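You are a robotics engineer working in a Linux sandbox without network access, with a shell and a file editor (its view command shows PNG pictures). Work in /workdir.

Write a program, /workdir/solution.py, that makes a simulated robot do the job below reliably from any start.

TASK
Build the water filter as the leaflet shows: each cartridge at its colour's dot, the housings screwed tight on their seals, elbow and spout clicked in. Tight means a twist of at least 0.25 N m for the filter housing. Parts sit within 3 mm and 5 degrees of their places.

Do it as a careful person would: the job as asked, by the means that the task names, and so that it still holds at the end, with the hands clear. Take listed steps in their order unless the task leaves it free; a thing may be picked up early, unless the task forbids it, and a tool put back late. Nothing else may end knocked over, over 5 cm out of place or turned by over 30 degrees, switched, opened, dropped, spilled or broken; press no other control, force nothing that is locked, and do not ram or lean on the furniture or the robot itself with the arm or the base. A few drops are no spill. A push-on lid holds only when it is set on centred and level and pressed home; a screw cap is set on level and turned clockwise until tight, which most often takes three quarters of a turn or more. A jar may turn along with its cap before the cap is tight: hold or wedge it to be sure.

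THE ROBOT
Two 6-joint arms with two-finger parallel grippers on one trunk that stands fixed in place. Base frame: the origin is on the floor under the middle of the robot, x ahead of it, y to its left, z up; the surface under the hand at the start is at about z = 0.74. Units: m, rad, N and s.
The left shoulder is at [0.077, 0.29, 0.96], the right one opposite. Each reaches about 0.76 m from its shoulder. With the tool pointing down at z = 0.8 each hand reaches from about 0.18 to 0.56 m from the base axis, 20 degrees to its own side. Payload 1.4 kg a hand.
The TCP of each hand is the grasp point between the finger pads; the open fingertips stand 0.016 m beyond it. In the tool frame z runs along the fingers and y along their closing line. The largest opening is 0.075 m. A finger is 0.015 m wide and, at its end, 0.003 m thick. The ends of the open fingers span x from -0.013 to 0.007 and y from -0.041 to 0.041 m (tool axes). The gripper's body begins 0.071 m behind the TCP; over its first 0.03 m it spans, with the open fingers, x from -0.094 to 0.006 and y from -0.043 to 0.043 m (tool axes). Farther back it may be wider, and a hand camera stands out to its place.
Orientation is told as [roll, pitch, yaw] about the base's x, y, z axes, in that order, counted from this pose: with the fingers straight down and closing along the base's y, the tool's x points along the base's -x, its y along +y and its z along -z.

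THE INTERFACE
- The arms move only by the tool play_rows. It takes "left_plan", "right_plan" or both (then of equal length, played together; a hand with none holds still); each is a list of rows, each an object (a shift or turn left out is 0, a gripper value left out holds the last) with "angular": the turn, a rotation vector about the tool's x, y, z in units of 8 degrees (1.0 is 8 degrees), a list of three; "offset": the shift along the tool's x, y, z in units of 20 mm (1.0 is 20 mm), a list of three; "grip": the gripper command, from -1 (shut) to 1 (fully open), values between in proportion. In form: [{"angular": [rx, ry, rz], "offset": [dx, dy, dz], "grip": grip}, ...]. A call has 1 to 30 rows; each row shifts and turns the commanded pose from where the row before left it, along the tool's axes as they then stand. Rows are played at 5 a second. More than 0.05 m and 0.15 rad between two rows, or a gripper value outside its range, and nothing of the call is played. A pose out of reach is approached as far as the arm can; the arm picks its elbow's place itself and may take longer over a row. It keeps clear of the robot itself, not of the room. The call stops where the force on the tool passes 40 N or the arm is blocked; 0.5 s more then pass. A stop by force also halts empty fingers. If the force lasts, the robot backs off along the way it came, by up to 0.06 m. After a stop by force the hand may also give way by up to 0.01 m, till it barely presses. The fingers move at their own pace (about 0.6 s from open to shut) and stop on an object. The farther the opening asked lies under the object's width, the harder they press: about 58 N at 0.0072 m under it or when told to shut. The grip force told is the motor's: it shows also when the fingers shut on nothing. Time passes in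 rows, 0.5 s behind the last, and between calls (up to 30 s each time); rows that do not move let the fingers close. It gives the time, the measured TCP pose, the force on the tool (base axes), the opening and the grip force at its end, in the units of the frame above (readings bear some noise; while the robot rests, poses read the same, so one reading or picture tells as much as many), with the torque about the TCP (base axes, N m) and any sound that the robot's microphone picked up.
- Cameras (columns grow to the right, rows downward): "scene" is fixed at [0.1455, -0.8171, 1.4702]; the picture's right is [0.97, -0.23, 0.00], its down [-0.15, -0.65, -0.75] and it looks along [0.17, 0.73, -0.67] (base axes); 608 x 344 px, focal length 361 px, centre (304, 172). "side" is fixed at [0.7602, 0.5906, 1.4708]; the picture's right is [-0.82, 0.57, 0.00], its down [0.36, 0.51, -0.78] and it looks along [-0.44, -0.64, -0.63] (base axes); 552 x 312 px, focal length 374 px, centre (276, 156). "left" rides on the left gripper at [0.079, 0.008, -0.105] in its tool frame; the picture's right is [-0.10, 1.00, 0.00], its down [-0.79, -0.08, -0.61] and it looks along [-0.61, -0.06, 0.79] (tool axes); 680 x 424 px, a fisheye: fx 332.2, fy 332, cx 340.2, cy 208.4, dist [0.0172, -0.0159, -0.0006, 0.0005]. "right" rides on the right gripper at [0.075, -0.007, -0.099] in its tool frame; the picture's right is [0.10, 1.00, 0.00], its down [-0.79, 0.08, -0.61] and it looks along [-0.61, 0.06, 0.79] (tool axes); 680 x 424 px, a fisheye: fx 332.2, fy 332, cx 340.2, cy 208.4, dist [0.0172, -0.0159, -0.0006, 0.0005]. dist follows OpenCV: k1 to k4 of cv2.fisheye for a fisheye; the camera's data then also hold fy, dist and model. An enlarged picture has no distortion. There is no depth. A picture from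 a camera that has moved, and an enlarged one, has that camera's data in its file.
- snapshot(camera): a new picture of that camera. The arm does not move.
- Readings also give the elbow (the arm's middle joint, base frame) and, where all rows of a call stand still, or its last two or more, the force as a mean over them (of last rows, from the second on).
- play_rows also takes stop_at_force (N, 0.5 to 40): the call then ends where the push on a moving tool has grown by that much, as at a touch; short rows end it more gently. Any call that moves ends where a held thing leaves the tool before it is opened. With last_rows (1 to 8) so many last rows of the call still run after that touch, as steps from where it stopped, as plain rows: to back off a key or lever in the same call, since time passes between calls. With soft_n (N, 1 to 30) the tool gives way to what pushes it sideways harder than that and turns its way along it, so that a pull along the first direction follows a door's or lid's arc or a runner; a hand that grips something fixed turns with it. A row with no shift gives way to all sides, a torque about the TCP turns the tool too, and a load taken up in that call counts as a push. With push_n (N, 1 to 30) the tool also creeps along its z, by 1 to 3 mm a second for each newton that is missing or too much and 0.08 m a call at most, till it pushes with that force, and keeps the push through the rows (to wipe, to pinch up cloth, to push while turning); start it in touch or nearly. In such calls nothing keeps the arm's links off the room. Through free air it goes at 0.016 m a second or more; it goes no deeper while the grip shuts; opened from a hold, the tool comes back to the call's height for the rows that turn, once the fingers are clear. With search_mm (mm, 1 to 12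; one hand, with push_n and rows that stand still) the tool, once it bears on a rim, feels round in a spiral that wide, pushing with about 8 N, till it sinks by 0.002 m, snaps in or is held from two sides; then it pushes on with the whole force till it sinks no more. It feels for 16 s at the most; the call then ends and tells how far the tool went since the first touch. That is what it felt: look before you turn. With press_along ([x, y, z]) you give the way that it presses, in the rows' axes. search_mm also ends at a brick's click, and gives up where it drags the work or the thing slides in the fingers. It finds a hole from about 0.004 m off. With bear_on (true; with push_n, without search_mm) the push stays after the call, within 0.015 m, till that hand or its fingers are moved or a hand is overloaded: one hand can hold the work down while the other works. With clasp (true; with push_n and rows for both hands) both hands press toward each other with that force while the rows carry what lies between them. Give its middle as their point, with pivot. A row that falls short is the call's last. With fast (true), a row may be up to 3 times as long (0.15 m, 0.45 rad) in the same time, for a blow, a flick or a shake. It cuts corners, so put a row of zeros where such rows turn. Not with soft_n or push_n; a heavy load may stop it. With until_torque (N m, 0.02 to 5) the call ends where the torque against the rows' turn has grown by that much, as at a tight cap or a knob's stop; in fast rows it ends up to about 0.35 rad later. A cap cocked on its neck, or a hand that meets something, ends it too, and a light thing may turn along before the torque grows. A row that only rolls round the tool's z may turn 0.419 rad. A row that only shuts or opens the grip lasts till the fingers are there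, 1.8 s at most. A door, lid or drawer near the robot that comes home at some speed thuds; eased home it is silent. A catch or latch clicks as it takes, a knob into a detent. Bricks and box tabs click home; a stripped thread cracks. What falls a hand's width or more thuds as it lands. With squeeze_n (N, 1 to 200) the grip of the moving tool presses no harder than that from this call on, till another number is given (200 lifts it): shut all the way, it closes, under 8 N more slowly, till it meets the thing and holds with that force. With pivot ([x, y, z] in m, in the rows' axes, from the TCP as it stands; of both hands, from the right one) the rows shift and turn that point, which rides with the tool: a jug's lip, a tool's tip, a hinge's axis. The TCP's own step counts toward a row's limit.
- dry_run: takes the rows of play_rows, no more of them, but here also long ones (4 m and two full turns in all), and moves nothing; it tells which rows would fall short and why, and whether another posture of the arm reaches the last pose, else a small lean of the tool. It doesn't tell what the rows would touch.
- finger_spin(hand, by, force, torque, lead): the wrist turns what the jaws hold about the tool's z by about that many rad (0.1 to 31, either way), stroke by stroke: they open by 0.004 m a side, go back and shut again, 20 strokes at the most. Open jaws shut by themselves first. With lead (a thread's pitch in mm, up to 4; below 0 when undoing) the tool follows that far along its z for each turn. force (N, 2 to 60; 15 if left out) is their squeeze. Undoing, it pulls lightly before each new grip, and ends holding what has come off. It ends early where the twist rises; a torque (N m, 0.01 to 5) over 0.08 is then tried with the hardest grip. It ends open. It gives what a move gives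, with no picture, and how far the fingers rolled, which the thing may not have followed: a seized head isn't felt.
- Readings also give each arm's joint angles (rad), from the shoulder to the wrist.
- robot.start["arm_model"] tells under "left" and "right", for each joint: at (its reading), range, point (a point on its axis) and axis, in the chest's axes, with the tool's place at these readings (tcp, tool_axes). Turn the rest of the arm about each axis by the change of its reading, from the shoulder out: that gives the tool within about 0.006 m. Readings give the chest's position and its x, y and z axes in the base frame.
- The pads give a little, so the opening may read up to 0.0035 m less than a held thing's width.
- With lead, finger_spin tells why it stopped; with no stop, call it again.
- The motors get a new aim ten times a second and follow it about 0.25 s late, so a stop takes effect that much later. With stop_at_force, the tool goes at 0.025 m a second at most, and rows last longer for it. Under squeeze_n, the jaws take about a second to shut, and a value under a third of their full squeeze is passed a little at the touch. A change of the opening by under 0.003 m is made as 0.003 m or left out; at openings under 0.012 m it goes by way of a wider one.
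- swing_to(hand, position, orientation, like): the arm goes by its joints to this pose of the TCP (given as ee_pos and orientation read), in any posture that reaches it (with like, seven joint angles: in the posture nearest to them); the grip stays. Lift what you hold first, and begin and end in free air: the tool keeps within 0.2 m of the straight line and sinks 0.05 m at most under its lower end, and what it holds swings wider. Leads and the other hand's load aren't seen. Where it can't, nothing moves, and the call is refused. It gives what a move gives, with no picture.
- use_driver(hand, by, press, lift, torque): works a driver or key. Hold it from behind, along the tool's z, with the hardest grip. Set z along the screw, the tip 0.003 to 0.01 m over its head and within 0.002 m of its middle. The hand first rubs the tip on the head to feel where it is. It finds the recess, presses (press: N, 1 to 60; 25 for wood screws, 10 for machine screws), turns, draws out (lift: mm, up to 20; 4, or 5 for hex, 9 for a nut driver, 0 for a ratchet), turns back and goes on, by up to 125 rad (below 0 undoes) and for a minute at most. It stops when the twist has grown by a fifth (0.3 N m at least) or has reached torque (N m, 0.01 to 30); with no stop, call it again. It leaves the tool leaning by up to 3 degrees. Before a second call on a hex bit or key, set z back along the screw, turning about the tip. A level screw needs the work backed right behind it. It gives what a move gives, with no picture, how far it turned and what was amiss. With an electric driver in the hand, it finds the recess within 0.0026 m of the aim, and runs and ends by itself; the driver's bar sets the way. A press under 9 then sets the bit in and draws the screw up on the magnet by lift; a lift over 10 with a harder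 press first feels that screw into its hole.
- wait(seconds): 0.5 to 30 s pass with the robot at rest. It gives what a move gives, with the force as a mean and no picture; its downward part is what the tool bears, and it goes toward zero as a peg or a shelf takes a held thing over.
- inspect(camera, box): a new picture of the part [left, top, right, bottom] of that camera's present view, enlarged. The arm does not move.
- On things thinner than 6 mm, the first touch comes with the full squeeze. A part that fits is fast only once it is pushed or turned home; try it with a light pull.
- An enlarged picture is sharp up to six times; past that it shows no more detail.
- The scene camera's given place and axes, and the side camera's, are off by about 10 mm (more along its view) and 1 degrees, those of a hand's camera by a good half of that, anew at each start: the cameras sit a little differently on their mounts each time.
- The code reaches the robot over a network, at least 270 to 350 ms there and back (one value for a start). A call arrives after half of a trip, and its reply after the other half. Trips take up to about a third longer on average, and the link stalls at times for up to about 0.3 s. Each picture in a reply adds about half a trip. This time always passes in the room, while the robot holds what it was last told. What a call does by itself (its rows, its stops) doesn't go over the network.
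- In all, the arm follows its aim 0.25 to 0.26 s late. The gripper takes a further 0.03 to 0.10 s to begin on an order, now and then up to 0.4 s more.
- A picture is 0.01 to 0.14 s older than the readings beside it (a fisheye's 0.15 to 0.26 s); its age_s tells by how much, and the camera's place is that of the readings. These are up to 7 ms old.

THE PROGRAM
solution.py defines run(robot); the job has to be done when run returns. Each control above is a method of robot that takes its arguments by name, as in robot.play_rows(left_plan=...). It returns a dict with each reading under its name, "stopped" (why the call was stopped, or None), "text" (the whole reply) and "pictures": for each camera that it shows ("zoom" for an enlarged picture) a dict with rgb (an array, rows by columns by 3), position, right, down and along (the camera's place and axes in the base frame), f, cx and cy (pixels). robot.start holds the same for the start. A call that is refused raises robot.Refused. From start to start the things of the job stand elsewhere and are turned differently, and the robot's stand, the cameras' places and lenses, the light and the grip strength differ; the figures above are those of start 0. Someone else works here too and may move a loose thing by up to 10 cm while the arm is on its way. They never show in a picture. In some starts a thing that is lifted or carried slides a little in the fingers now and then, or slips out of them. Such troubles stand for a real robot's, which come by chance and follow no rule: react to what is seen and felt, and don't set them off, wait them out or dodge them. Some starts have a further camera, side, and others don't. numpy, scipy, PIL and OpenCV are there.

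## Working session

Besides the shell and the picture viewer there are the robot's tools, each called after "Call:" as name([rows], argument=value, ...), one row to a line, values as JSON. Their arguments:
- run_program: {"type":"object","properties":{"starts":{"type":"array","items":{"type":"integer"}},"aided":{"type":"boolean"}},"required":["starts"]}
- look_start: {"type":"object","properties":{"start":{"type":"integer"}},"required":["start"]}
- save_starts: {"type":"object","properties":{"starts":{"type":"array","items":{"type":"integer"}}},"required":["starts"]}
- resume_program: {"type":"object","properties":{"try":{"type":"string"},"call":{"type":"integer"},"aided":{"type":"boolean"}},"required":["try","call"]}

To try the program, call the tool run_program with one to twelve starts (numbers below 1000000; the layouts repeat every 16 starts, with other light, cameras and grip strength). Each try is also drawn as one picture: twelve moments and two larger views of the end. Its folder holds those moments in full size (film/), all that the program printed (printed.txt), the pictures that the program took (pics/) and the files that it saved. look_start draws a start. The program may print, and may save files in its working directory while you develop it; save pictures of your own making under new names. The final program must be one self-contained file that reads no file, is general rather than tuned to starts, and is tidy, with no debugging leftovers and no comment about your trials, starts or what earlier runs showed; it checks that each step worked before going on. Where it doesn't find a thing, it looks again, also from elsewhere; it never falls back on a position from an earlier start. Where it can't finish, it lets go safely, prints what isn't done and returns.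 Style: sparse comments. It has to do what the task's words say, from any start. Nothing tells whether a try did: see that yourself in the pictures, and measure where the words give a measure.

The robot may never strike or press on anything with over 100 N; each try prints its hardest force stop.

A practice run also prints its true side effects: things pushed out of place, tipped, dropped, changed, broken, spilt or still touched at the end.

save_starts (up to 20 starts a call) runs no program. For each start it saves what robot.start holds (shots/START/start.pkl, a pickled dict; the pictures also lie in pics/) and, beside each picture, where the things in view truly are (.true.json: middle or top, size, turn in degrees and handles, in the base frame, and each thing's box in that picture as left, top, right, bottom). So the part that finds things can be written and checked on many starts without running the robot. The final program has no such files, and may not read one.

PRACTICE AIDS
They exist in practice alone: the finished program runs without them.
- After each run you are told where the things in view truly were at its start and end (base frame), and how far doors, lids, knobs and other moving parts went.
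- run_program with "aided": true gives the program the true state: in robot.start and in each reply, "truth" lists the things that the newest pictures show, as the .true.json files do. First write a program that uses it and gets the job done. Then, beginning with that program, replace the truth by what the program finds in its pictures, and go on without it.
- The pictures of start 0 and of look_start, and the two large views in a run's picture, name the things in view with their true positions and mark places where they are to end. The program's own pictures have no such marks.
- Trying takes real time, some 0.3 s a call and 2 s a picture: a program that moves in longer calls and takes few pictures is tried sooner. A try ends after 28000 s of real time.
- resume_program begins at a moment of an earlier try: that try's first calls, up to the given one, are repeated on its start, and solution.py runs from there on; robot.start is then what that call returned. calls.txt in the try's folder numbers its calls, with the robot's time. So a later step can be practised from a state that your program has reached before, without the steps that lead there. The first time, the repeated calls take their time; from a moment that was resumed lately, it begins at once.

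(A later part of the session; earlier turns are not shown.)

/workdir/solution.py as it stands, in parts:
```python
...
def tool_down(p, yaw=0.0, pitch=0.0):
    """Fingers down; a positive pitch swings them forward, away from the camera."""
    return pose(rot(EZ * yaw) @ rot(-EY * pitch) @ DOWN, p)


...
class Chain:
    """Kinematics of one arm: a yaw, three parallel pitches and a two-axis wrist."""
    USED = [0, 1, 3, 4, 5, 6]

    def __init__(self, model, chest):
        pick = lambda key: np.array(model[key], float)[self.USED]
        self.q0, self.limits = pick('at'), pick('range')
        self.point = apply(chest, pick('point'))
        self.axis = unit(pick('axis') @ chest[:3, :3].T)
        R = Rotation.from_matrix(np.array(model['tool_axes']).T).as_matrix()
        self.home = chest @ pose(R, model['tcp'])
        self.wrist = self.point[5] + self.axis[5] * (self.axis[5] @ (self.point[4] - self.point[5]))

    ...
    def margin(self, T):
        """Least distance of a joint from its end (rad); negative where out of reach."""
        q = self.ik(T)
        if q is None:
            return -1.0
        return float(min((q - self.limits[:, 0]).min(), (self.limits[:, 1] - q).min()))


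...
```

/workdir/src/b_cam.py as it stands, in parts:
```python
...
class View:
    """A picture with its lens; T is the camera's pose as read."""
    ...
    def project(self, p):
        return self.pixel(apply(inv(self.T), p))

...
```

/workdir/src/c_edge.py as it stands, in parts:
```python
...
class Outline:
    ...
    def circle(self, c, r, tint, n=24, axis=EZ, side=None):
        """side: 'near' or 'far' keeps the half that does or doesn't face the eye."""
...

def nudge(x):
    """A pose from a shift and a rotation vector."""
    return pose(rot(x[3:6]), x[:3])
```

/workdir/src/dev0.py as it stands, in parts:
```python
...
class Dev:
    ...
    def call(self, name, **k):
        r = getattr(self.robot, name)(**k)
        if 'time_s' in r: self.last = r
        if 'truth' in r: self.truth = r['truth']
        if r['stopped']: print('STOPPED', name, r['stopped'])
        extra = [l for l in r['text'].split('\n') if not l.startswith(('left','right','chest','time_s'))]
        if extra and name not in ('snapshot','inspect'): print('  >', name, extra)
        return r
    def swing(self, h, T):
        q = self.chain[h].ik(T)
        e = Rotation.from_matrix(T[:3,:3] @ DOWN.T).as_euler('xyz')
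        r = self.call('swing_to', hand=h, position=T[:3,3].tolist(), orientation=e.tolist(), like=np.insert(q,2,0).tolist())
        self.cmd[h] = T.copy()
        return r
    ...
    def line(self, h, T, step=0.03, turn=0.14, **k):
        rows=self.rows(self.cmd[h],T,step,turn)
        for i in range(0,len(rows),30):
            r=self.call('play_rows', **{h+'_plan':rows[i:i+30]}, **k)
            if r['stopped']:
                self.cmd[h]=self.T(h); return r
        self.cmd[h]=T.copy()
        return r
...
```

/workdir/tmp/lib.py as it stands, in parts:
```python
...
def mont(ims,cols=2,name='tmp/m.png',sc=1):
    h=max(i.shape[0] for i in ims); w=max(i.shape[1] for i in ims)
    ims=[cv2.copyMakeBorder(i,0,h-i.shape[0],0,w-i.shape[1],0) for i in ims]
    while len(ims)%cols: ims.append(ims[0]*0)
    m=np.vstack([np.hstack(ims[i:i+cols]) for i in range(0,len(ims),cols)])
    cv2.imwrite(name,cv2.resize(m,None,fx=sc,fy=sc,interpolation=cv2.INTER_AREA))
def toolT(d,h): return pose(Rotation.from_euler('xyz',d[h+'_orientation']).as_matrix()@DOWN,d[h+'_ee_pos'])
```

View /workdir/tmp/m.png

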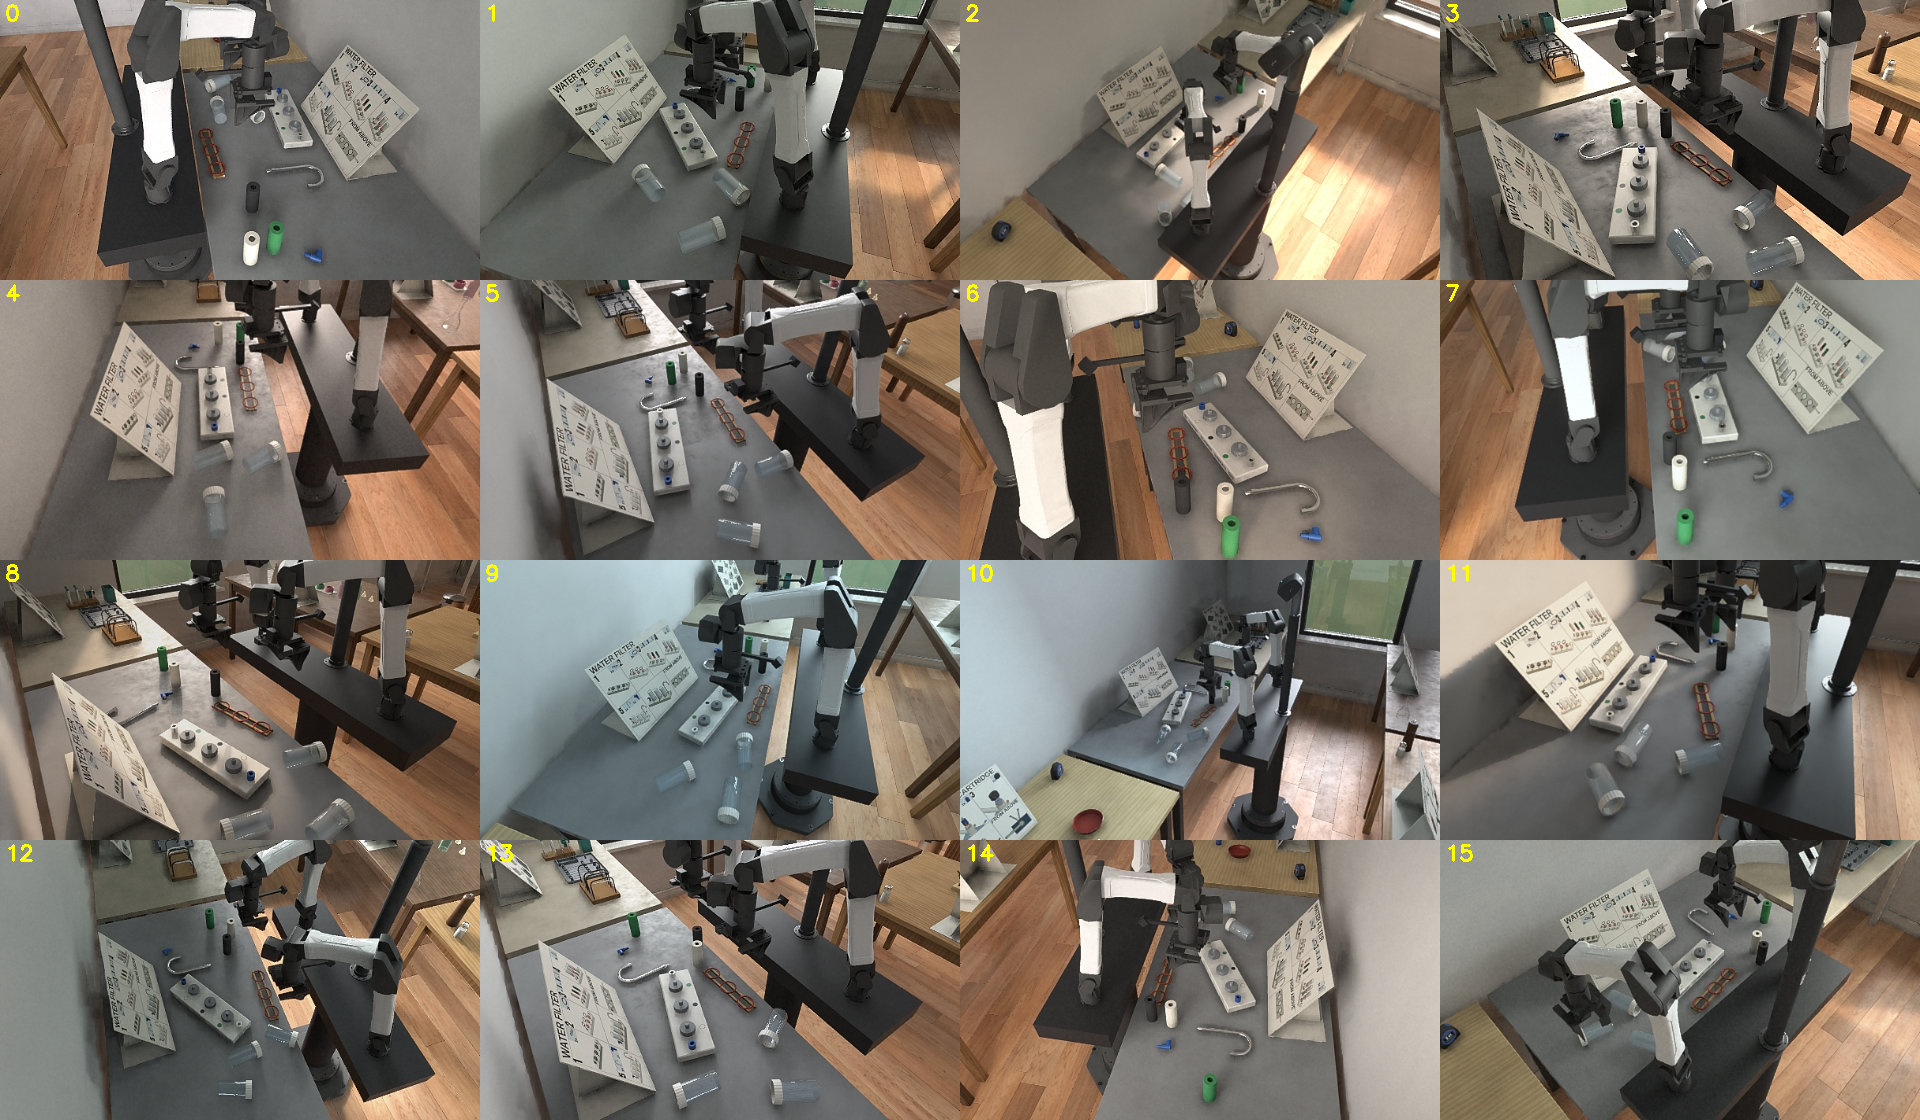

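```bash
cd /workdir; cat > src/a_core.py <<'E'
import numpy as np
import cv2
from scipy.spatial.transform import Rotation

TABLE = 0.74
EX, EY, EZ = np.eye(3)
DOWN = np.diag([-1.0, 1.0, -1.0])
HANDS = ('left', 'right')


# ---------------------------------------------------------------- geometry

def unit(v):
    v = np.asarray(v, float)
    return v / (np.linalg.norm(v, axis=-1, keepdims=True) + 1e-12)


def norm(v):
    return float(np.linalg.norm(v))


def dot(a, b):
    return (a * b).sum(-1)


def rot(v):
    v = np.asarray(v, float)
    if v.ndim == 1:
        return cv2.Rodrigues(v.reshape(3, 1))[0]
    return Rotation.from_rotvec(v.reshape(-1, 3)).as_matrix().reshape(v.shape + (3,))


def rotvec(R):
    return Rotation.from_matrix(R[..., :3, :3]).as_rotvec()


def pose(R=None, p=(0, 0, 0)):
    R, p = np.eye(3) if R is None else np.asarray(R, float), np.asarray(p, float)
    T = np.zeros(np.broadcast_shapes(R.shape[:-2], p.shape[:-1]) + (4, 4))
    T[..., :3, :3], T[..., :3, 3], T[..., 3, 3] = R, p, 1
    return T


def shift(p):
    return pose(None, p)


def spin(angle, axis=EZ):
    return pose(rot(np.asarray(angle, float)[..., None] * axis))


def inv(T):
    R = np.swapaxes(T[..., :3, :3], -1, -2)
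    return pose(R, -(R @ T[..., :3, 3:])[..., 0])


def apply(T, p):
    """Points under a pose; several poses put their index first."""
    p = np.asarray(p, float)
    turned = p @ np.swapaxes(T[..., :3, :3], -1, -2)
    return turned + (T[..., :3, 3] if p.ndim == 1 else T[..., None, :3, 3])


def wrap(a):
    return (a + np.pi) % (2 * np.pi) - np.pi


def nudge(x):
    """A pose from a shift and a rotation vector."""
    return pose(rot(x[3:6]), x[:3])


def frame(z, x, p=(0, 0, 0)):
    """The pose with this z axis whose x axis lies nearest to x."""
    z = unit(z)
    y = unit(np.cross(z, x))
    x = np.cross(y, z)
    return pose(np.stack(np.broadcast_arrays(x, y, z), -1), p)


def tool_down(p, yaw=0.0, pitch=0.0):
    """Fingers down; a positive pitch swings them forward, away from the camera."""
    return shift(p) @ spin(yaw) @ spin(pitch, -EY) @ pose(DOWN)


def blend(A, B, t):
    t = np.asarray(t, float)[..., None]
    R = A[:3, :3] @ rot(t * rotvec(A[:3, :3].T @ B[:3, :3]))
    return pose(R, A[:3, 3] + t * (B[:3, 3] - A[:3, 3]))


def gap(A, B):
    """Distance and angle between two poses."""
    return norm(A[:3, 3] - B[:3, 3]), norm(rotvec(A[:3, :3].T @ B[:3, :3]))


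def angle_about(axis, a, b):
    return np.arctan2(dot(axis, np.cross(a, b)), dot(a, b) - dot(axis, a) * dot(axis, b))


def turned(v, axis, angle):
    c, s = np.cos(angle)[..., None], np.sin(angle)[..., None]
    return v * c + np.cross(axis, v) * s + axis * dot(axis, v)[..., None] * (1 - c)


def grid(*values):
    return [g.ravel() for g in np.meshgrid(*values, indexing='ij')]


class Chain:
    """Kinematics of one arm: a yaw, three parallel pitches and a two-axis wrist."""
    USED = [0, 1, 3, 4, 5, 6]

    def __init__(self, model, chest):
        pick = lambda key: np.array(model[key], float)[self.USED]
        self.q0, self.limits = pick('at'), pick('range')
        self.point = apply(chest, pick('point'))
        self.axis = unit(pick('axis') @ chest[:3, :3].T)
        R = Rotation.from_matrix(np.array(model['tool_axes']).T).as_matrix()
        self.home = chest @ pose(R, model['tcp'])
        self.wrist = self.point[5] + self.axis[5] * (self.axis[5] @ (self.point[4] - self.point[5]))

    def frames(self, q):
        out, T = [], np.eye(4)
        for i in range(6):
            R = rot((q[..., i, None] - self.q0[i]) * self.axis[i])
            T = T @ pose(R, self.point[i] - R @ self.point[i])
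            out.append(T)
        return out

    def fk(self, q):
        return self.frames(np.asarray(q, float))[-1] @ self.home

    def ik(self, T):
        """Elbow-up joint angles; not a number where the pose is too far away."""
        ax, pt, n = self.axis, self.point, self.axis[1]
        G = T @ inv(self.home)
        wrist = apply(G, self.wrist) - pt[0]
        yaw = angle_about(ax[0], self.wrist - pt[0], wrist)
        wrist, z, x = (turned(v, ax[0], -yaw) for v in (wrist, G[..., :3, :3] @ ax[5], G[..., :3, :3] @ ax[4]))
        sense = np.sign(np.cross(ax[4], ax[5]) @ n)
        side = sense * (np.arcsin(np.clip(z @ n, -1, 1)) - np.arcsin(ax[5] @ n))
        total = angle_about(n, turned(ax[5], ax[4], side), z)
        roll = angle_about(ax[5], ax[4], turned(turned(x, n, -total), ax[4], -side))
        flat = lambda v: v - n * dot(n, v)[..., None]
        goal = flat(wrist + pt[0] + turned(pt[3] - self.wrist, n, total) - pt[1])
        upper, fore = flat(pt[2] - pt[1]), flat(pt[3] - pt[2])
        c = (dot(goal, goal) - upper @ upper - fore @ fore) / (2 * norm(upper) * norm(fore))
        bend = angle_about(n, upper, fore)
        elbow = np.sign(bend) * np.arccos(np.where(np.abs(c) > 1, np.nan, c)) - bend
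        lift = angle_about(n, upper + turned(fore, n, elbow), goal)
        d = np.stack([yaw, lift, elbow, total - lift - elbow, side, roll], -1)
        mid = self.limits.mean(1)
        return mid + wrap(self.q0 + d - mid)

    def margin(self, q):
        """Least distance of a joint from its end (rad); negative where out of reach."""
        room = np.minimum(q - self.limits[:, 0], self.limits[:, 1] - q) - [0, 0, 0.3, 0, 0.15, 0]
        return np.nan_to_num(room.min(-1), nan=-1.0)
E
python - <<'E'
import re
s=open('/workdir/src/c_edge.py').read()
s=s[:s.index('\n\ndef nudge')]
open('/workdir/src/c_edge.py','w').write(s)
E
cat > tmp/t3.py <<'E'
exec(open('tmp/lib.py').read())
s=pickle.load(open('shots/0/start.pkl','rb'))
chest=pose(np.array(s['chest axes']).T,s['chest position'])
c=Chain(s['arm_model']['left'],chest)
q=np.random.uniform(c.limits[:,0],c.limits[:,1],(10000,6)); q[:,1]=abs(q[:,1])*.5;q[:,2]=q[:,2]*.5+.4
t=time.time(); T=c.fk(q); t1=time.time(); q2=c.ik(T); print(t1-t,time.time()-t1,np.nanpercentile(abs(q2-q).max(1),[50,90,95]), c.ik(T[0]),q[0],c.margin(q[0]))
ims=[]
def box(im,v,lo,hi,sc,col=(0,255,255),T=np.eye(4)):
    P=np.array([[x,y,z] for x in(lo[0],hi[0]) for y in(lo[1],hi[1]) for z in(lo[2],hi[2])])
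    uv=v.project(apply(T,P))*sc
    for i in range(8):
        for b in(1,2,4):
            if not i&b: cv2.line(im,tuple(uv[i].astype(int)),tuple(uv[i|b].astype(int)),col,1)
for k in (4,9,14,6):
    s=pickle.load(open(f'shots/{k}/start.pkl','rb')); v=View(s['pictures']['scene']); sc=900/v.w
    im=cv2.resize((255*(v.rgb[:,:,::-1]/255)**.6).astype(np.uint8),None,fx=sc,fy=sc,interpolation=cv2.INTER_CUBIC)
    box(im,v,[-.11,-.4,.84],[.125,.4,.895],sc)
    for h in HANDS:
        c=Chain(s['arm_model'][h],chest); 
        for p in c.point: cv2.circle(im,tuple((v.project(p)*sc).astype(int)),int(.04*v.f[0]*sc/apply(inv(v.T),p)[2]),(0,0,255),1)
        box(im,v,[-.094,-.043,-.101],[.006,.043,-.071],sc,(0,255,0),c.home)
    ims.append(im)
mont(ims,2)
E
python tmp/t3.py
```

```text
0.008462190628051758 0.008781671524047852 [0.     0.0001 0.0002] [ 2.7129  0.4645  1.7022  0.3761  0.4821 -0.6842] [ 2.7129  0.4645  1.7022  0.3761  0.4821 -0.6842] 0.2972124448801289
```

View /workdir/tmp/m.png

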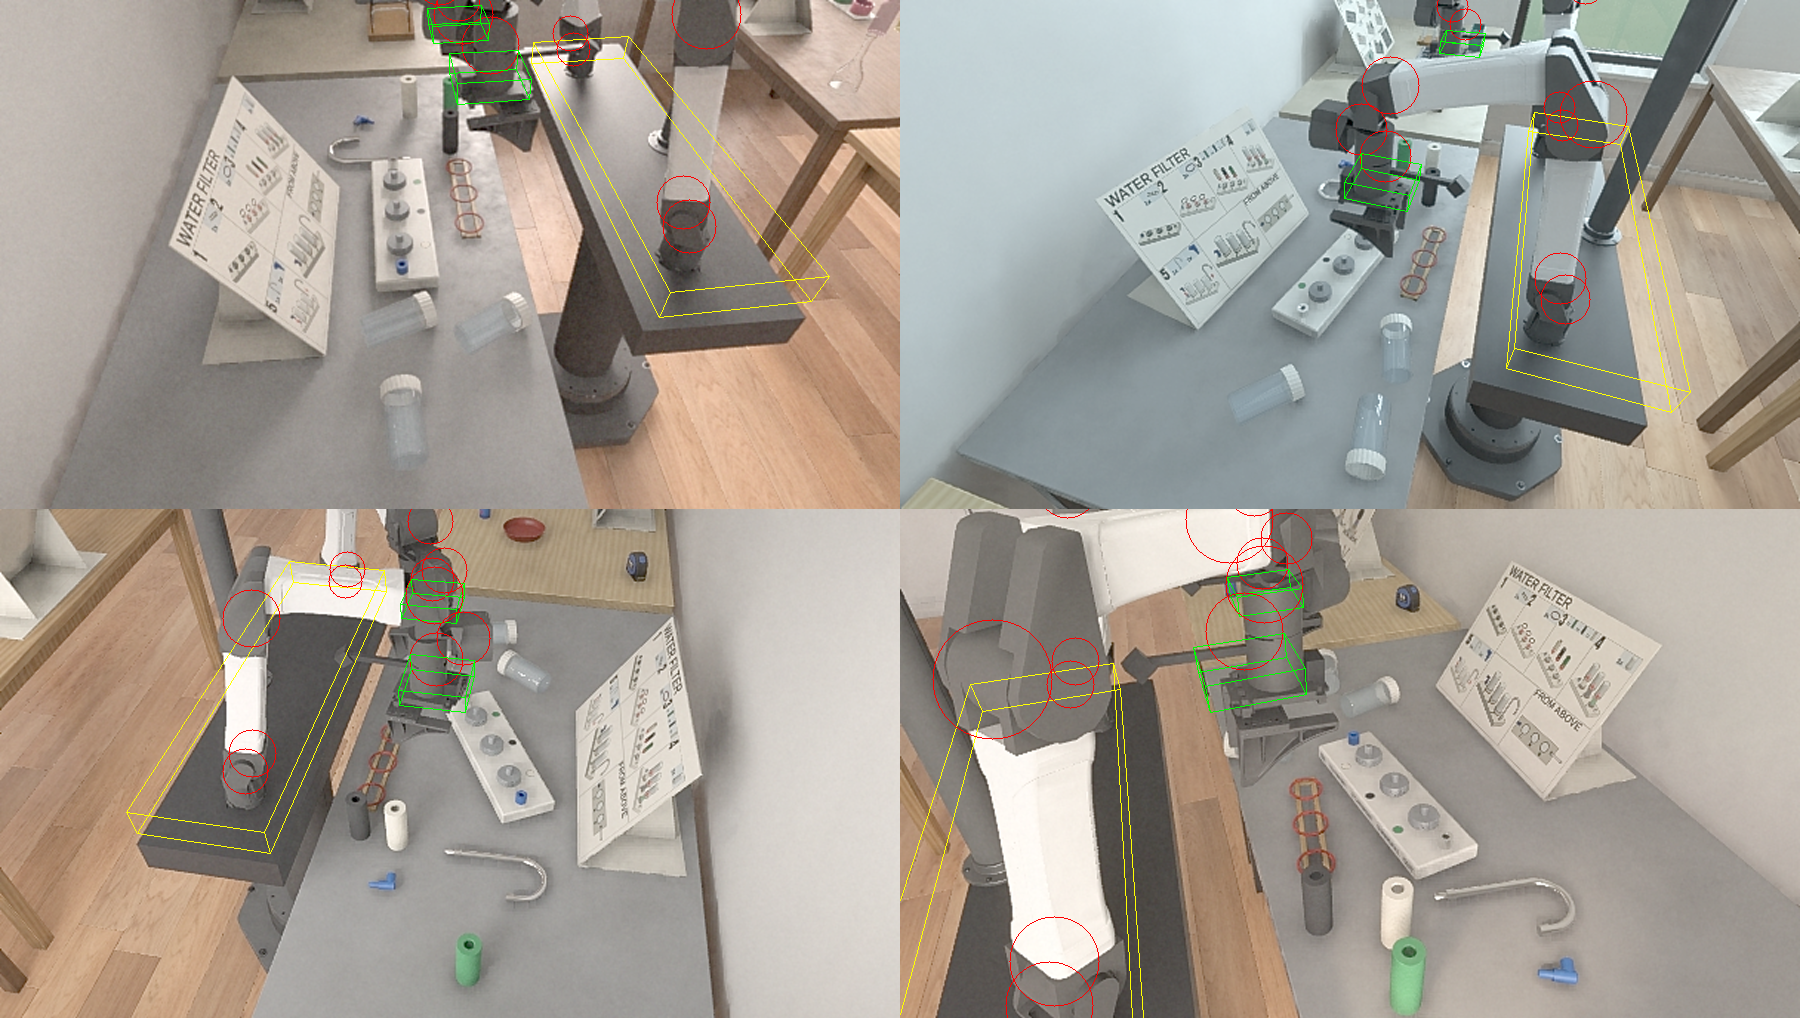

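```bash
cd /workdir; cat > tmp/t4.py <<'E'
exec(open('tmp/lib.py').read())
D=pickle.load(open('runs/006_start4/log.pkl','rb')); L=D['log']
def box(im,v,lo,hi,sc,col=(0,255,255),T=np.eye(4)):
    P=np.array([[x,y,z] for x in(lo[0],hi[0]) for y in(lo[1],hi[1]) for z in(lo[2],hi[2])])
    P=apply(T,P)
    for i in range(8):
        for b in(1,2,4):
            if not i&b: cv2.polylines(im,[(v.project(np.linspace(P[i],P[i|b],10))*sc).astype(np.int32)],False,col,1)
ims=[]
for l in L:
    if l['tag'] in('g00','g01','g10','g11','g20','g21'):
        v=View(l['pic']); sc=.92
        im=cv2.resize((255*(v.rgb[:,:,::-1]/255)**.6).astype(np.uint8),None,fx=sc,fy=sc,interpolation=cv2.INTER_CUBIC)
        T=toolT(l['read'],'right')
        box(im,v,[-.094,-.043,-.101],[.006,.043,-.071],sc,(0,255,0),T)
        box(im,v,[.064,-.022,-.12],[.094,.008,-.09],sc,(0,255,0),T)
        box(im,v,[-.09,-.45,.81],[.16,.45,.87],sc)
        ims.append(im)
for k in (4,9,14):
    s=pickle.load(open(f'shots/{k}/start.pkl','rb')); v=View(s['pictures']['scene']); sc=625/v.w
    im=cv2.resize((255*(v.rgb[:,:,::-1]/255)**.6).astype(np.uint8),None,fx=sc,fy=sc,interpolation=cv2.INTER_CUBIC)
    box(im,v,[-.09,-.45,.81],[.16,.45,.87],sc); ims.append(im)
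mont(ims,3)
E
python tmp/t4.py
```

```text
(no output)
```

View /workdir/tmp/m.png

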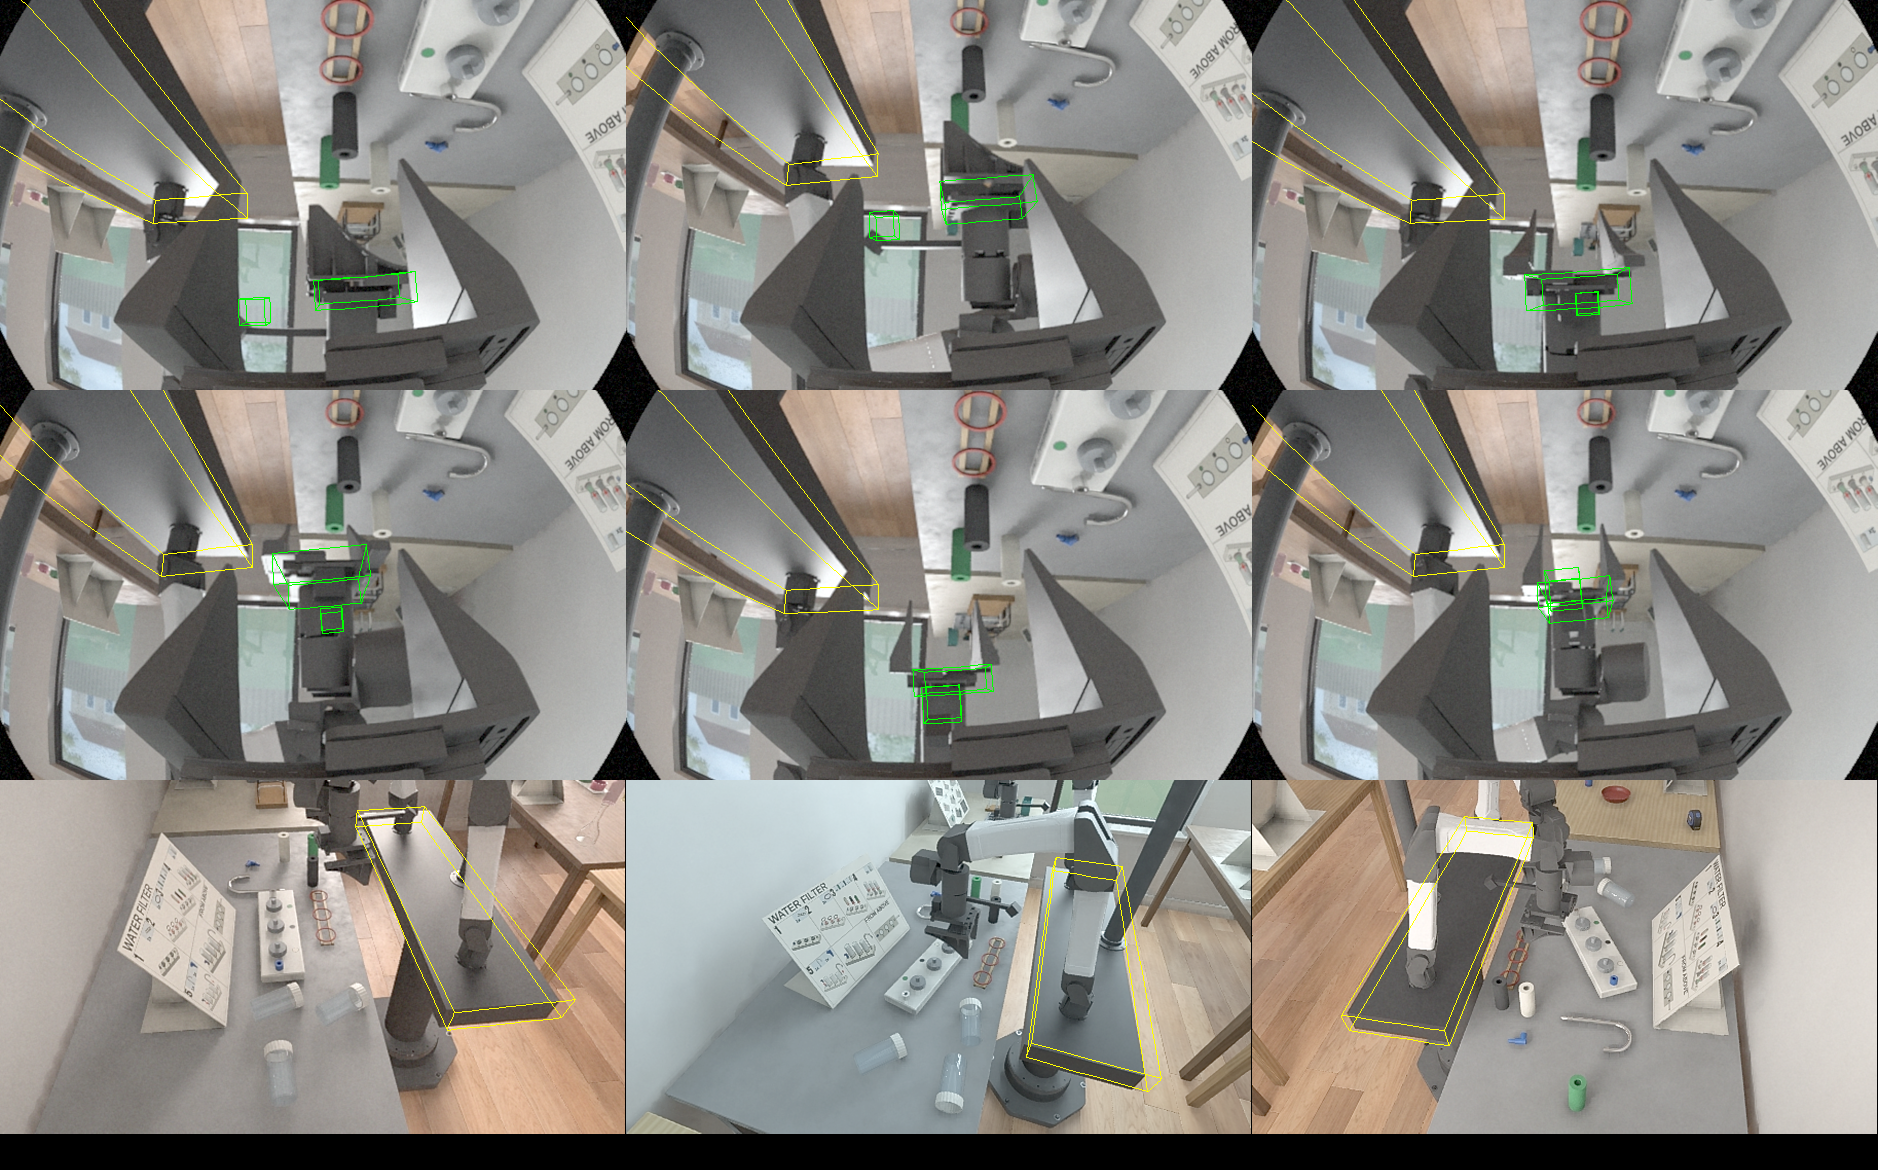

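```bash
cd /workdir; cat > tmp/c1.py <<'E'
exec(open('tmp/lib.py').read())
from scipy.optimize import least_squares
C=pickle.load(open('tmp/cal.pkl','rb'))
chest=pose(None,[0,0,.96])
def torque(c,q):
    F=c.frames(q)
    masses=[(1,(c.point[1]+c.point[2])/2,1.2),(2,(c.point[2]+c.point[3])/2,1.0),(3,(c.point[3]+c.wrist)/2,.45),(4,c.wrist,.4),(5,apply(c.home,[-.035,0,-.09]),.75)]
    tau=np.zeros(q.shape)
    for j in range(6):
        p=apply(F[j],c.point[j]); a=F[j][...,:3,:3]@c.axis[j]
        for k,com,m in masses:
            if k>=j: tau[...,j]+=dot(np.cross(apply(F[k],com)-p,-EZ*m*9.81),a)
    return tau
for key,d in C.items():
    c=Chain(d['model'],chest); rec=[r for r in d['rec'] if r['share']>.6]
    q=np.array([c.ik(r['T']) for r in rec]); tau=torque(c,q)
    X=np.array([r['X'] for r in rec]); Tt=d['B']@inv(X)@d['M']; T=np.array([r['T'] for r in rec])
    e0=np.hstack([(Tt[:,:3,3]-T[:,:3,3])*1000,np.degrees(rotvec(Tt@inv(T)))])
    dq=c.ik(Tt)-q
    print(key,len(rec),'raw mean',e0.mean(0).round(1),'sd',e0.std(0).round(1),'q read-ik',abs(np.array([r['q'] for r in rec])-q).max().round(4))
    Ls=[np.linalg.cholesky(np.linalg.inv(np.linalg.inv(r['info'])+np.diag([.0004]*3+[.002]*3)**2)).T for r in rec]
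    for name,sp in (('off',[.03]*6+[1e-7]*6+[1e-7]*6),('off+flex',[.03]*6+[.003,.003,.003,.02,.02,.02]+[1e-7]*6),('+backlash',[.03]*6+[.003,.003,.003,.02,.02,.02]+[.005]*6)):
        sp=np.array(sp+[.0007,.0007,.0007,.003,.003,.003]+[.0005,.0005,.005])
        def pred(x):
            Tp=c.fk(q+x[:6]+x[6:12]*tau+x[12:18]*np.tanh(tau/.1))
            return nudge(x[18:24])@d['M']@inv(Tp)@d['B']@nudge(np.r_[x[24:26],0,0,0,x[26]]),Tp
        def res(u):
            E=pred(u*sp)[0]@inv(X); e=np.hstack([E[:,:3,3],rotvec(E)])
            return np.r_[np.concatenate([L@v for L,v in zip(Ls,e)]),u]
        s=least_squares(res,np.zeros(len(sp)),loss='soft_l1'); x=s.x*sp
        P,Tp=pred(x); E=inv(P)@X; 
        Tt2=d['B']@nudge(np.r_[x[24:26],0,0,0,x[26]])@inv(X)@nudge(x[18:24])@d['M']
        e=np.hstack([(Tt2[:,:3,3]-Tp[:,:3,3])*1000,np.degrees(rotvec(Tt2@inv(Tp)))])
        print('   ',name,round(s.cost),e.std(0).round(2),'off',np.degrees(x[:6]).round(1),'flex',(x[6:12]*1000).round(1),'bl',np.degrees(x[12:18]).round(2))
E
python tmp/c1.py
```

```text
('runs/004_start7', 'left') 16 raw mean [-1.2  2.3 -6.1  0.3  0.6  1.1] sd [1.2 1.1 1.9 0.2 0.3 0.3] q read-ik 0.0034
    off 41 [1.13 0.93 1.35 0.14 0.28 0.21] off [-0.5  0.6  0.4 -0.1 -0.5  0.4] flex [-0. -0. -0.  0.  0.  0.] bl [-0. -0. -0.  0.  0.  0.]
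    off+flex 38 [1.14 0.97 1.32 0.15 0.25 0.2 ] off [-0.6  0.6  0.2  0.  -0.6  0.3] flex [-0.  -0.2  0.4  3.5 13.4 -2.3] bl [-0. -0. -0.  0.  0. -0.]
    +backlash 38 [1.14 0.97 1.31 0.15 0.26 0.2 ] off [-0.6  0.6  0.3 -0.  -0.6  0.3] flex [-0.  -0.2  0.1  2.6 10.8 -2. ] bl [ 0.    0.02  0.01  0.04  0.03 -0.07]
('runs/004_start7', 'right') 16 raw mean [-0.2 -0.8 -3.3 -0.7 -1.2 -0.3] sd [0.8 1.2 1.1 0.5 0.5 0.3] q read-ik 0.0026
    off 29 [0.95 1.14 1.18 0.24 0.35 0.17] off [ 0.3 -0.1  0.9 -1.2  1.4  0.3] flex [-0.  0.  0.  0. -0.  0.] bl [-0. -0. -0.  0. -0. -0.]
    off+flex 26 [0.93 1.12 1.06 0.24 0.34 0.17] off [ 0.3 -0.5  1.3 -1.1  1.3  0.3] flex [-0.   0.7 -1.3  7.1  0.1 -0.5] bl [-0. -0.  0.  0.  0.  0.]
    +backlash 26 [0.94 1.11 1.05 0.25 0.34 0.17] off [ 0.3 -0.5  1.3 -1.2  1.3  0.3] flex [ 0.   0.7 -1.6  6.8 -7.2 -1. ] bl [-0.   -0.01  0.03  0.02  0.1  -0.03]
('runs/004_start1', 'left') 16 raw mean [ 0.1  0.4 -4.3  1.9 -1.1 -0.3] sd [0.8 1.4 0.9 0.2 0.2 0.4] q read-ik 0.0042
    off 30 [0.82 0.97 0.76 0.18 0.15 0.17] off [ 0.4  0.1  0.7 -0.6  1.6 -0.8] flex [-0. -0. -0.  0.  0. -0.] bl [-0.  0. -0.  0.  0.  0.]
    off+flex 28 [0.8  0.95 0.74 0.2  0.13 0.16] off [ 0.5  0.3  0.7 -0.6  1.7 -0.8] flex [-0.  -0.1 -0.6  3.8  3.1 -1.1] bl [ 0. -0. -0.  0.  0. -0.]
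    +backlash 28 [0.79 0.95 0.75 0.2  0.14 0.16] off [ 0.5  0.3  0.7 -0.6  1.7 -0.8] flex [-0.  -0.1 -0.7  3.5 -2.8 -1. ] bl [ 0.    0.01  0.02  0.02  0.08 -0.04]
('runs/004_start1', 'right') 14 raw mean [  3.2 -10.1  -9.6  -4.4   1.5   2.1] sd [2.  2.6 1.7 0.8 0.3 0.4] q read-ik 0.0041
    off 48 [0.75 1.1  1.08 0.19 0.15 0.14] off [-0.3  0.8 -0.   2.9  1.8 -2.6] flex [ 0. -0. -0.  0. -0. -0.] bl [ 0.  0. -0. -0. -0.  0.]
    off+flex 38 [0.81 1.36 0.89 0.26 0.15 0.15] off [-0.4  3.7 -1.8  3.2  1.7 -2.8] flex [ -0.   -2.6  -0.9   9.2 -18.1   5.4] bl [-0.  0. -0.  0.  0.  0.]
    +backlash 38 [0.8  1.36 0.88 0.26 0.14 0.15] off [-0.4  3.7 -1.8  3.2  1.6 -2.8] flex [  0.   -2.7  -0.9   8.3 -15.3   4.2] bl [ 0.    0.04 -0.03  0.03 -0.05  0.17]
('runs/004_start2', 'left') 16 raw mean [-1.6 -4.2 -1.4 -0.7 -1.5 -3.1] sd [2.4 1.4 2.3 0.8 1.4 0.4] q read-ik 0.0048
    off 37 [0.81 0.84 1.03 0.12 0.16 0.16] off [-0.2  0.1  0.6 -2.5 -1.4 -3.7] flex [-0.  0.  0.  0.  0.  0.] bl [ 0.  0. -0. -0.  0. -0.]
    off+flex 31 [0.97 0.84 0.94 0.13 0.22 0.16] off [ 0.  -1.3  1.6 -2.5 -1.5 -3.8] flex [-0.   1.3 -0.9  2.3 20.7 -1.5] bl [-0.  0.  0.  0. -0. -0.]
    +backlash 30 [0.98 0.83 0.94 0.13 0.22 0.16] off [ 0.  -1.3  1.6 -2.5 -1.6 -3.8] flex [ 0.   1.4 -1.   2.7 16.4 -1.2] bl [-0.   -0.03  0.03 -0.    0.06 -0.04]
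('runs/004_start2', 'right') 16 raw mean [-0.2  0.1 -2.7  0.7 -0.3 -2.7] sd [1.5 1.1 0.5 0.8 1.  0.4] q read-ik 0.0031
    off 22 [0.54 0.86 0.7  0.15 0.17 0.11] off [ 0.1 -0.1  0.8 -0.9  0.7  3.3] flex [ 0.  0. -0.  0.  0.  0.] bl [-0.  0. -0.  0.  0.  0.]
    off+flex 20 [0.58 0.87 0.64 0.12 0.18 0.12] off [ 0.1 -0.5  1.  -0.8  0.7  3.2] flex [-0.   0.5 -0.3  4.5  9.8 -3.3] bl [-0.  0. -0.  0. -0. -0.]
    +backlash 20 [0.57 0.87 0.64 0.11 0.18 0.12] off [ 0.1 -0.5  1.  -0.9  0.7  3.2] flex [-0.   0.5 -0.4  3.8 11.5 -2.3] bl [ 0.   -0.01  0.02  0.03 -0.03 -0.09]
('runs/004_start13', 'left') 16 raw mean [ 0.9  4.7 -6.3  0.3  1.4  0.3] sd [0.8 1.9 2.2 0.3 0.3 0.3] q read-ik 0.0051
    off 42 [1.1  1.11 1.33 0.17 0.28 0.19] off [-0.8  0.4  0.7  0.3 -0.9  0.1] flex [ 0. -0. -0.  0.  0. -0.] bl [-0.  0.  0.  0.  0.  0.]
    off+flex 39 [0.98 1.22 1.27 0.2  0.25 0.19] off [-0.8  1.   0.1  0.4 -0.9  0.2] flex [-0.  -0.6  0.2  3.5 -1.3 -2. ] bl [-0. -0.  0.  0.  0. -0.]
    +backlash 39 [0.97 1.22 1.28 0.2  0.25 0.18] off [-0.8  1.   0.1  0.4 -0.9  0.2] flex [ 0.  -0.6  0.3  3.9 -3.2 -1.6] bl [ 0.    0.02  0.   -0.04  0.03 -0.06]
('runs/004_start13', 'right') 16 raw mean [-1.1 -0.2 -4.5  0.1  0.3  2.3] sd [1.2 1.1 2.7 0.8 1.1 0.5] q read-ik 0.0037
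    off 33 [0.79 1.   1.25 0.12 0.19 0.13] off [-0.5  0.3  0.5 -0.7 -1.8 -3. ] flex [-0.  0.  0.  0. -0. -0.] bl [-0. -0.  0.  0. -0. -0.]
    off+flex 31 [0.77 0.97 1.15 0.11 0.19 0.12] off [-0.5 -0.   0.4 -0.7 -1.8 -3. ] flex [-0.   0.6 -0.4  6.9  0.1 -2.6] bl [ 0.  0. -0.  0. -0.  0.]
    +backlash 31 [0.77 0.97 1.14 0.12 0.19 0.12] off [-0.5 -0.   0.4 -0.7 -1.8 -3. ] flex [-0.   0.6 -0.3  6.9  5.5 -1.9] bl [-0.   -0.    0.01 -0.02 -0.08 -0.07]
```

```bash
cd /workdir; cat > exp1.py <<'E'
def run(robot):
    d = Dev(robot); out=[]
    for h,T0 in (('right',tool_down([0.48,-0.1,0.95],0.3,0.6)),('left',tool_down([0.33,0.25,0.93],0.,0.1))):
        d.swing(h,T0); c=d.chain[h]; q0=c.ik(T0)
        seq=[0,.005,.01,.015,.02,.025,.03,.04,.035,.03,.025,.02,.015,.01,.005,0,-.005,-.01,-.02,-.03,.03,.03,0,.1,0,-.1,0]
        for s in seq:
            q=q0+s*np.array([1,1,-1,2,2,2]); d.line(h,c.fk(q),turn=0.05)
            out.append((h,s,q-q0,c.ik(d.T(h))-q0,d.last[h+'_force'],d.last['time_s']))
        d.call('wait',seconds=3); out.append((h,s,q-q0,c.ik(d.T(h))-q0,d.last[h+'_force'],d.last['time_s']))
    pickle.dump(out,open('fr.pkl','wb'))
E
cat src/a_core.py src/b_cam.py src/dev0.py exp1.py > solution.py
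```

```text
(no output)
```

Call:
run_program(starts=[4,1], aided=true)

```text
start 4: the program ran to its end; ended at 77 s after 58 calls; force stops 0; side effects: none; picture: runs/007_start4/film.png
truly, at the start (base frame, m): water filter base middle [0.491, 0.054, 0.77], turned -89.0 degrees; red seal middle [0.36, 0.074, 0.751], turned -90.0 degrees; white filter cartridge middle [0.456, -0.34, 0.789], turned 118.0 degrees; red seal middle [0.36, -0.016, 0.751], turned -90.0 degrees; black filter cartridge middle [0.372, -0.185, 0.789], turned -150.0 degrees; red seal middle [0.36, -0.106, 0.751], turned -90.0 degrees; green filter cartridge middle [0.357, -0.326, 0.789], turned 12.0 degrees; filter housing middle [0.356, 0.335, 0.769], turned 27.0 degrees; filter housing middle [0.505, 0.492, 0.769], turned 94.0 degrees; filter housing middle [0.508, 0.314, 0.769], turned 20.0 degrees; swan-neck spout middle [0.558, -0.195, 0.747], turned -94.0 degrees; blue inlet elbow middle [0.569, -0.308, 0.748], turned -119.0 degrees; wooden rest middle [0.36, -0.016, 0.744], turned -90.0 degrees
truly, at the end (base frame, m): water filter base middle [0.491, 0.054, 0.77], turned -89.0 degrees; red seal middle [0.36, 0.074, 0.751], turned -90.0 degrees; white filter cartridge middle [0.456, -0.34, 0.789], turned 118.0 degrees; red seal middle [0.36, -0.016, 0.751], turned -90.0 degrees; black filter cartridge middle [0.372, -0.185, 0.789], turned -150.0 degrees; red seal middle [0.36, -0.106, 0.751], turned -90.0 degrees; green filter cartridge middle [0.357, -0.326, 0.789], turned 12.0 degrees; filter housing middle [0.356, 0.335, 0.769], turned 27.0 degrees; filter housing middle [0.505, 0.492, 0.769], turned 94.0 degrees; filter housing middle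 [0.508, 0.314, 0.769], turned 20.0 degrees; swan-neck spout middle [0.558, -0.195, 0.747], turned -94.0 degrees; blue inlet elbow middle [0.569, -0.308, 0.748], turned -119.0 degrees; wooden rest middle [0.36, -0.016, 0.744], turned -90.0 degrees; leaflet middle [0.718, 0.142, 0.873], turned -91.0 degrees

start 1: the program ran to its end; ended at 75 s after 58 calls; force stops 0; side effects: none; picture: runs/007_start1/film.png
truly, at the start (base frame, m): water filter base middle [0.469, 0.025, 0.77], turned 131.0 degrees; red seal middle [0.258, 0.098, 0.751], turned -91.0 degrees; white filter cartridge middle [0.223, -0.382, 0.789], turned 133.0 degrees; red seal middle [0.256, 0.008, 0.751], turned -91.0 degrees; black filter cartridge middle [0.316, -0.201, 0.789], turned 120.0 degrees; red seal middle [0.255, -0.082, 0.751], turned -91.0 degrees; green filter cartridge middle [0.31, -0.397, 0.789], turned -3.0 degrees; filter housing middle [0.241, 0.23, 0.769], turned -35.0 degrees; filter housing middle [0.273, 0.408, 0.769], turned 39.0 degrees; filter housing middle [0.485, 0.29, 0.769], turned 146.0 degrees; swan-neck spout middle [0.493, -0.259, 0.747], turned -86.0 degrees; blue inlet elbow middle [0.407, -0.403, 0.748], turned -104.0 degrees; wooden rest middle [0.256, 0.008, 0.744], turned -91.0 degrees
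truly, at the end (base frame, m): water filter base middle [0.469, 0.025, 0.77], turned 131.0 degrees; red seal middle [0.258, 0.098, 0.751], turned -91.0 degrees; white filter cartridge middle [0.223, -0.382, 0.789], turned 133.0 degrees; red seal middle [0.256, 0.008, 0.751], turned -91.0 degrees; black filter cartridge middle [0.316, -0.201, 0.789], turned 120.0 degrees; red seal middle [0.255, -0.082, 0.751], turned -91.0 degrees; green filter cartridge middle [0.31, -0.397, 0.789], turned -3.0 degrees; filter housing middle [0.241, 0.23, 0.769], turned -35.0 degrees; filter housing middle [0.273, 0.408, 0.769], turned 39.0 degrees; filter housing middle [0.485, 0.29, 0.769], turned 146.0 degrees; swan-neck spout middle [0.493, -0.259, 0.747], turned -86.0 degrees; blue inlet elbow middle [0.407, -0.403, 0.748], turned -104.0 degrees; leaflet middle [0.745, 0.02, 0.873], turned -91.0 degrees; wooden rest middle [0.256, 0.008, 0.744], turned -91.0 degrees
```

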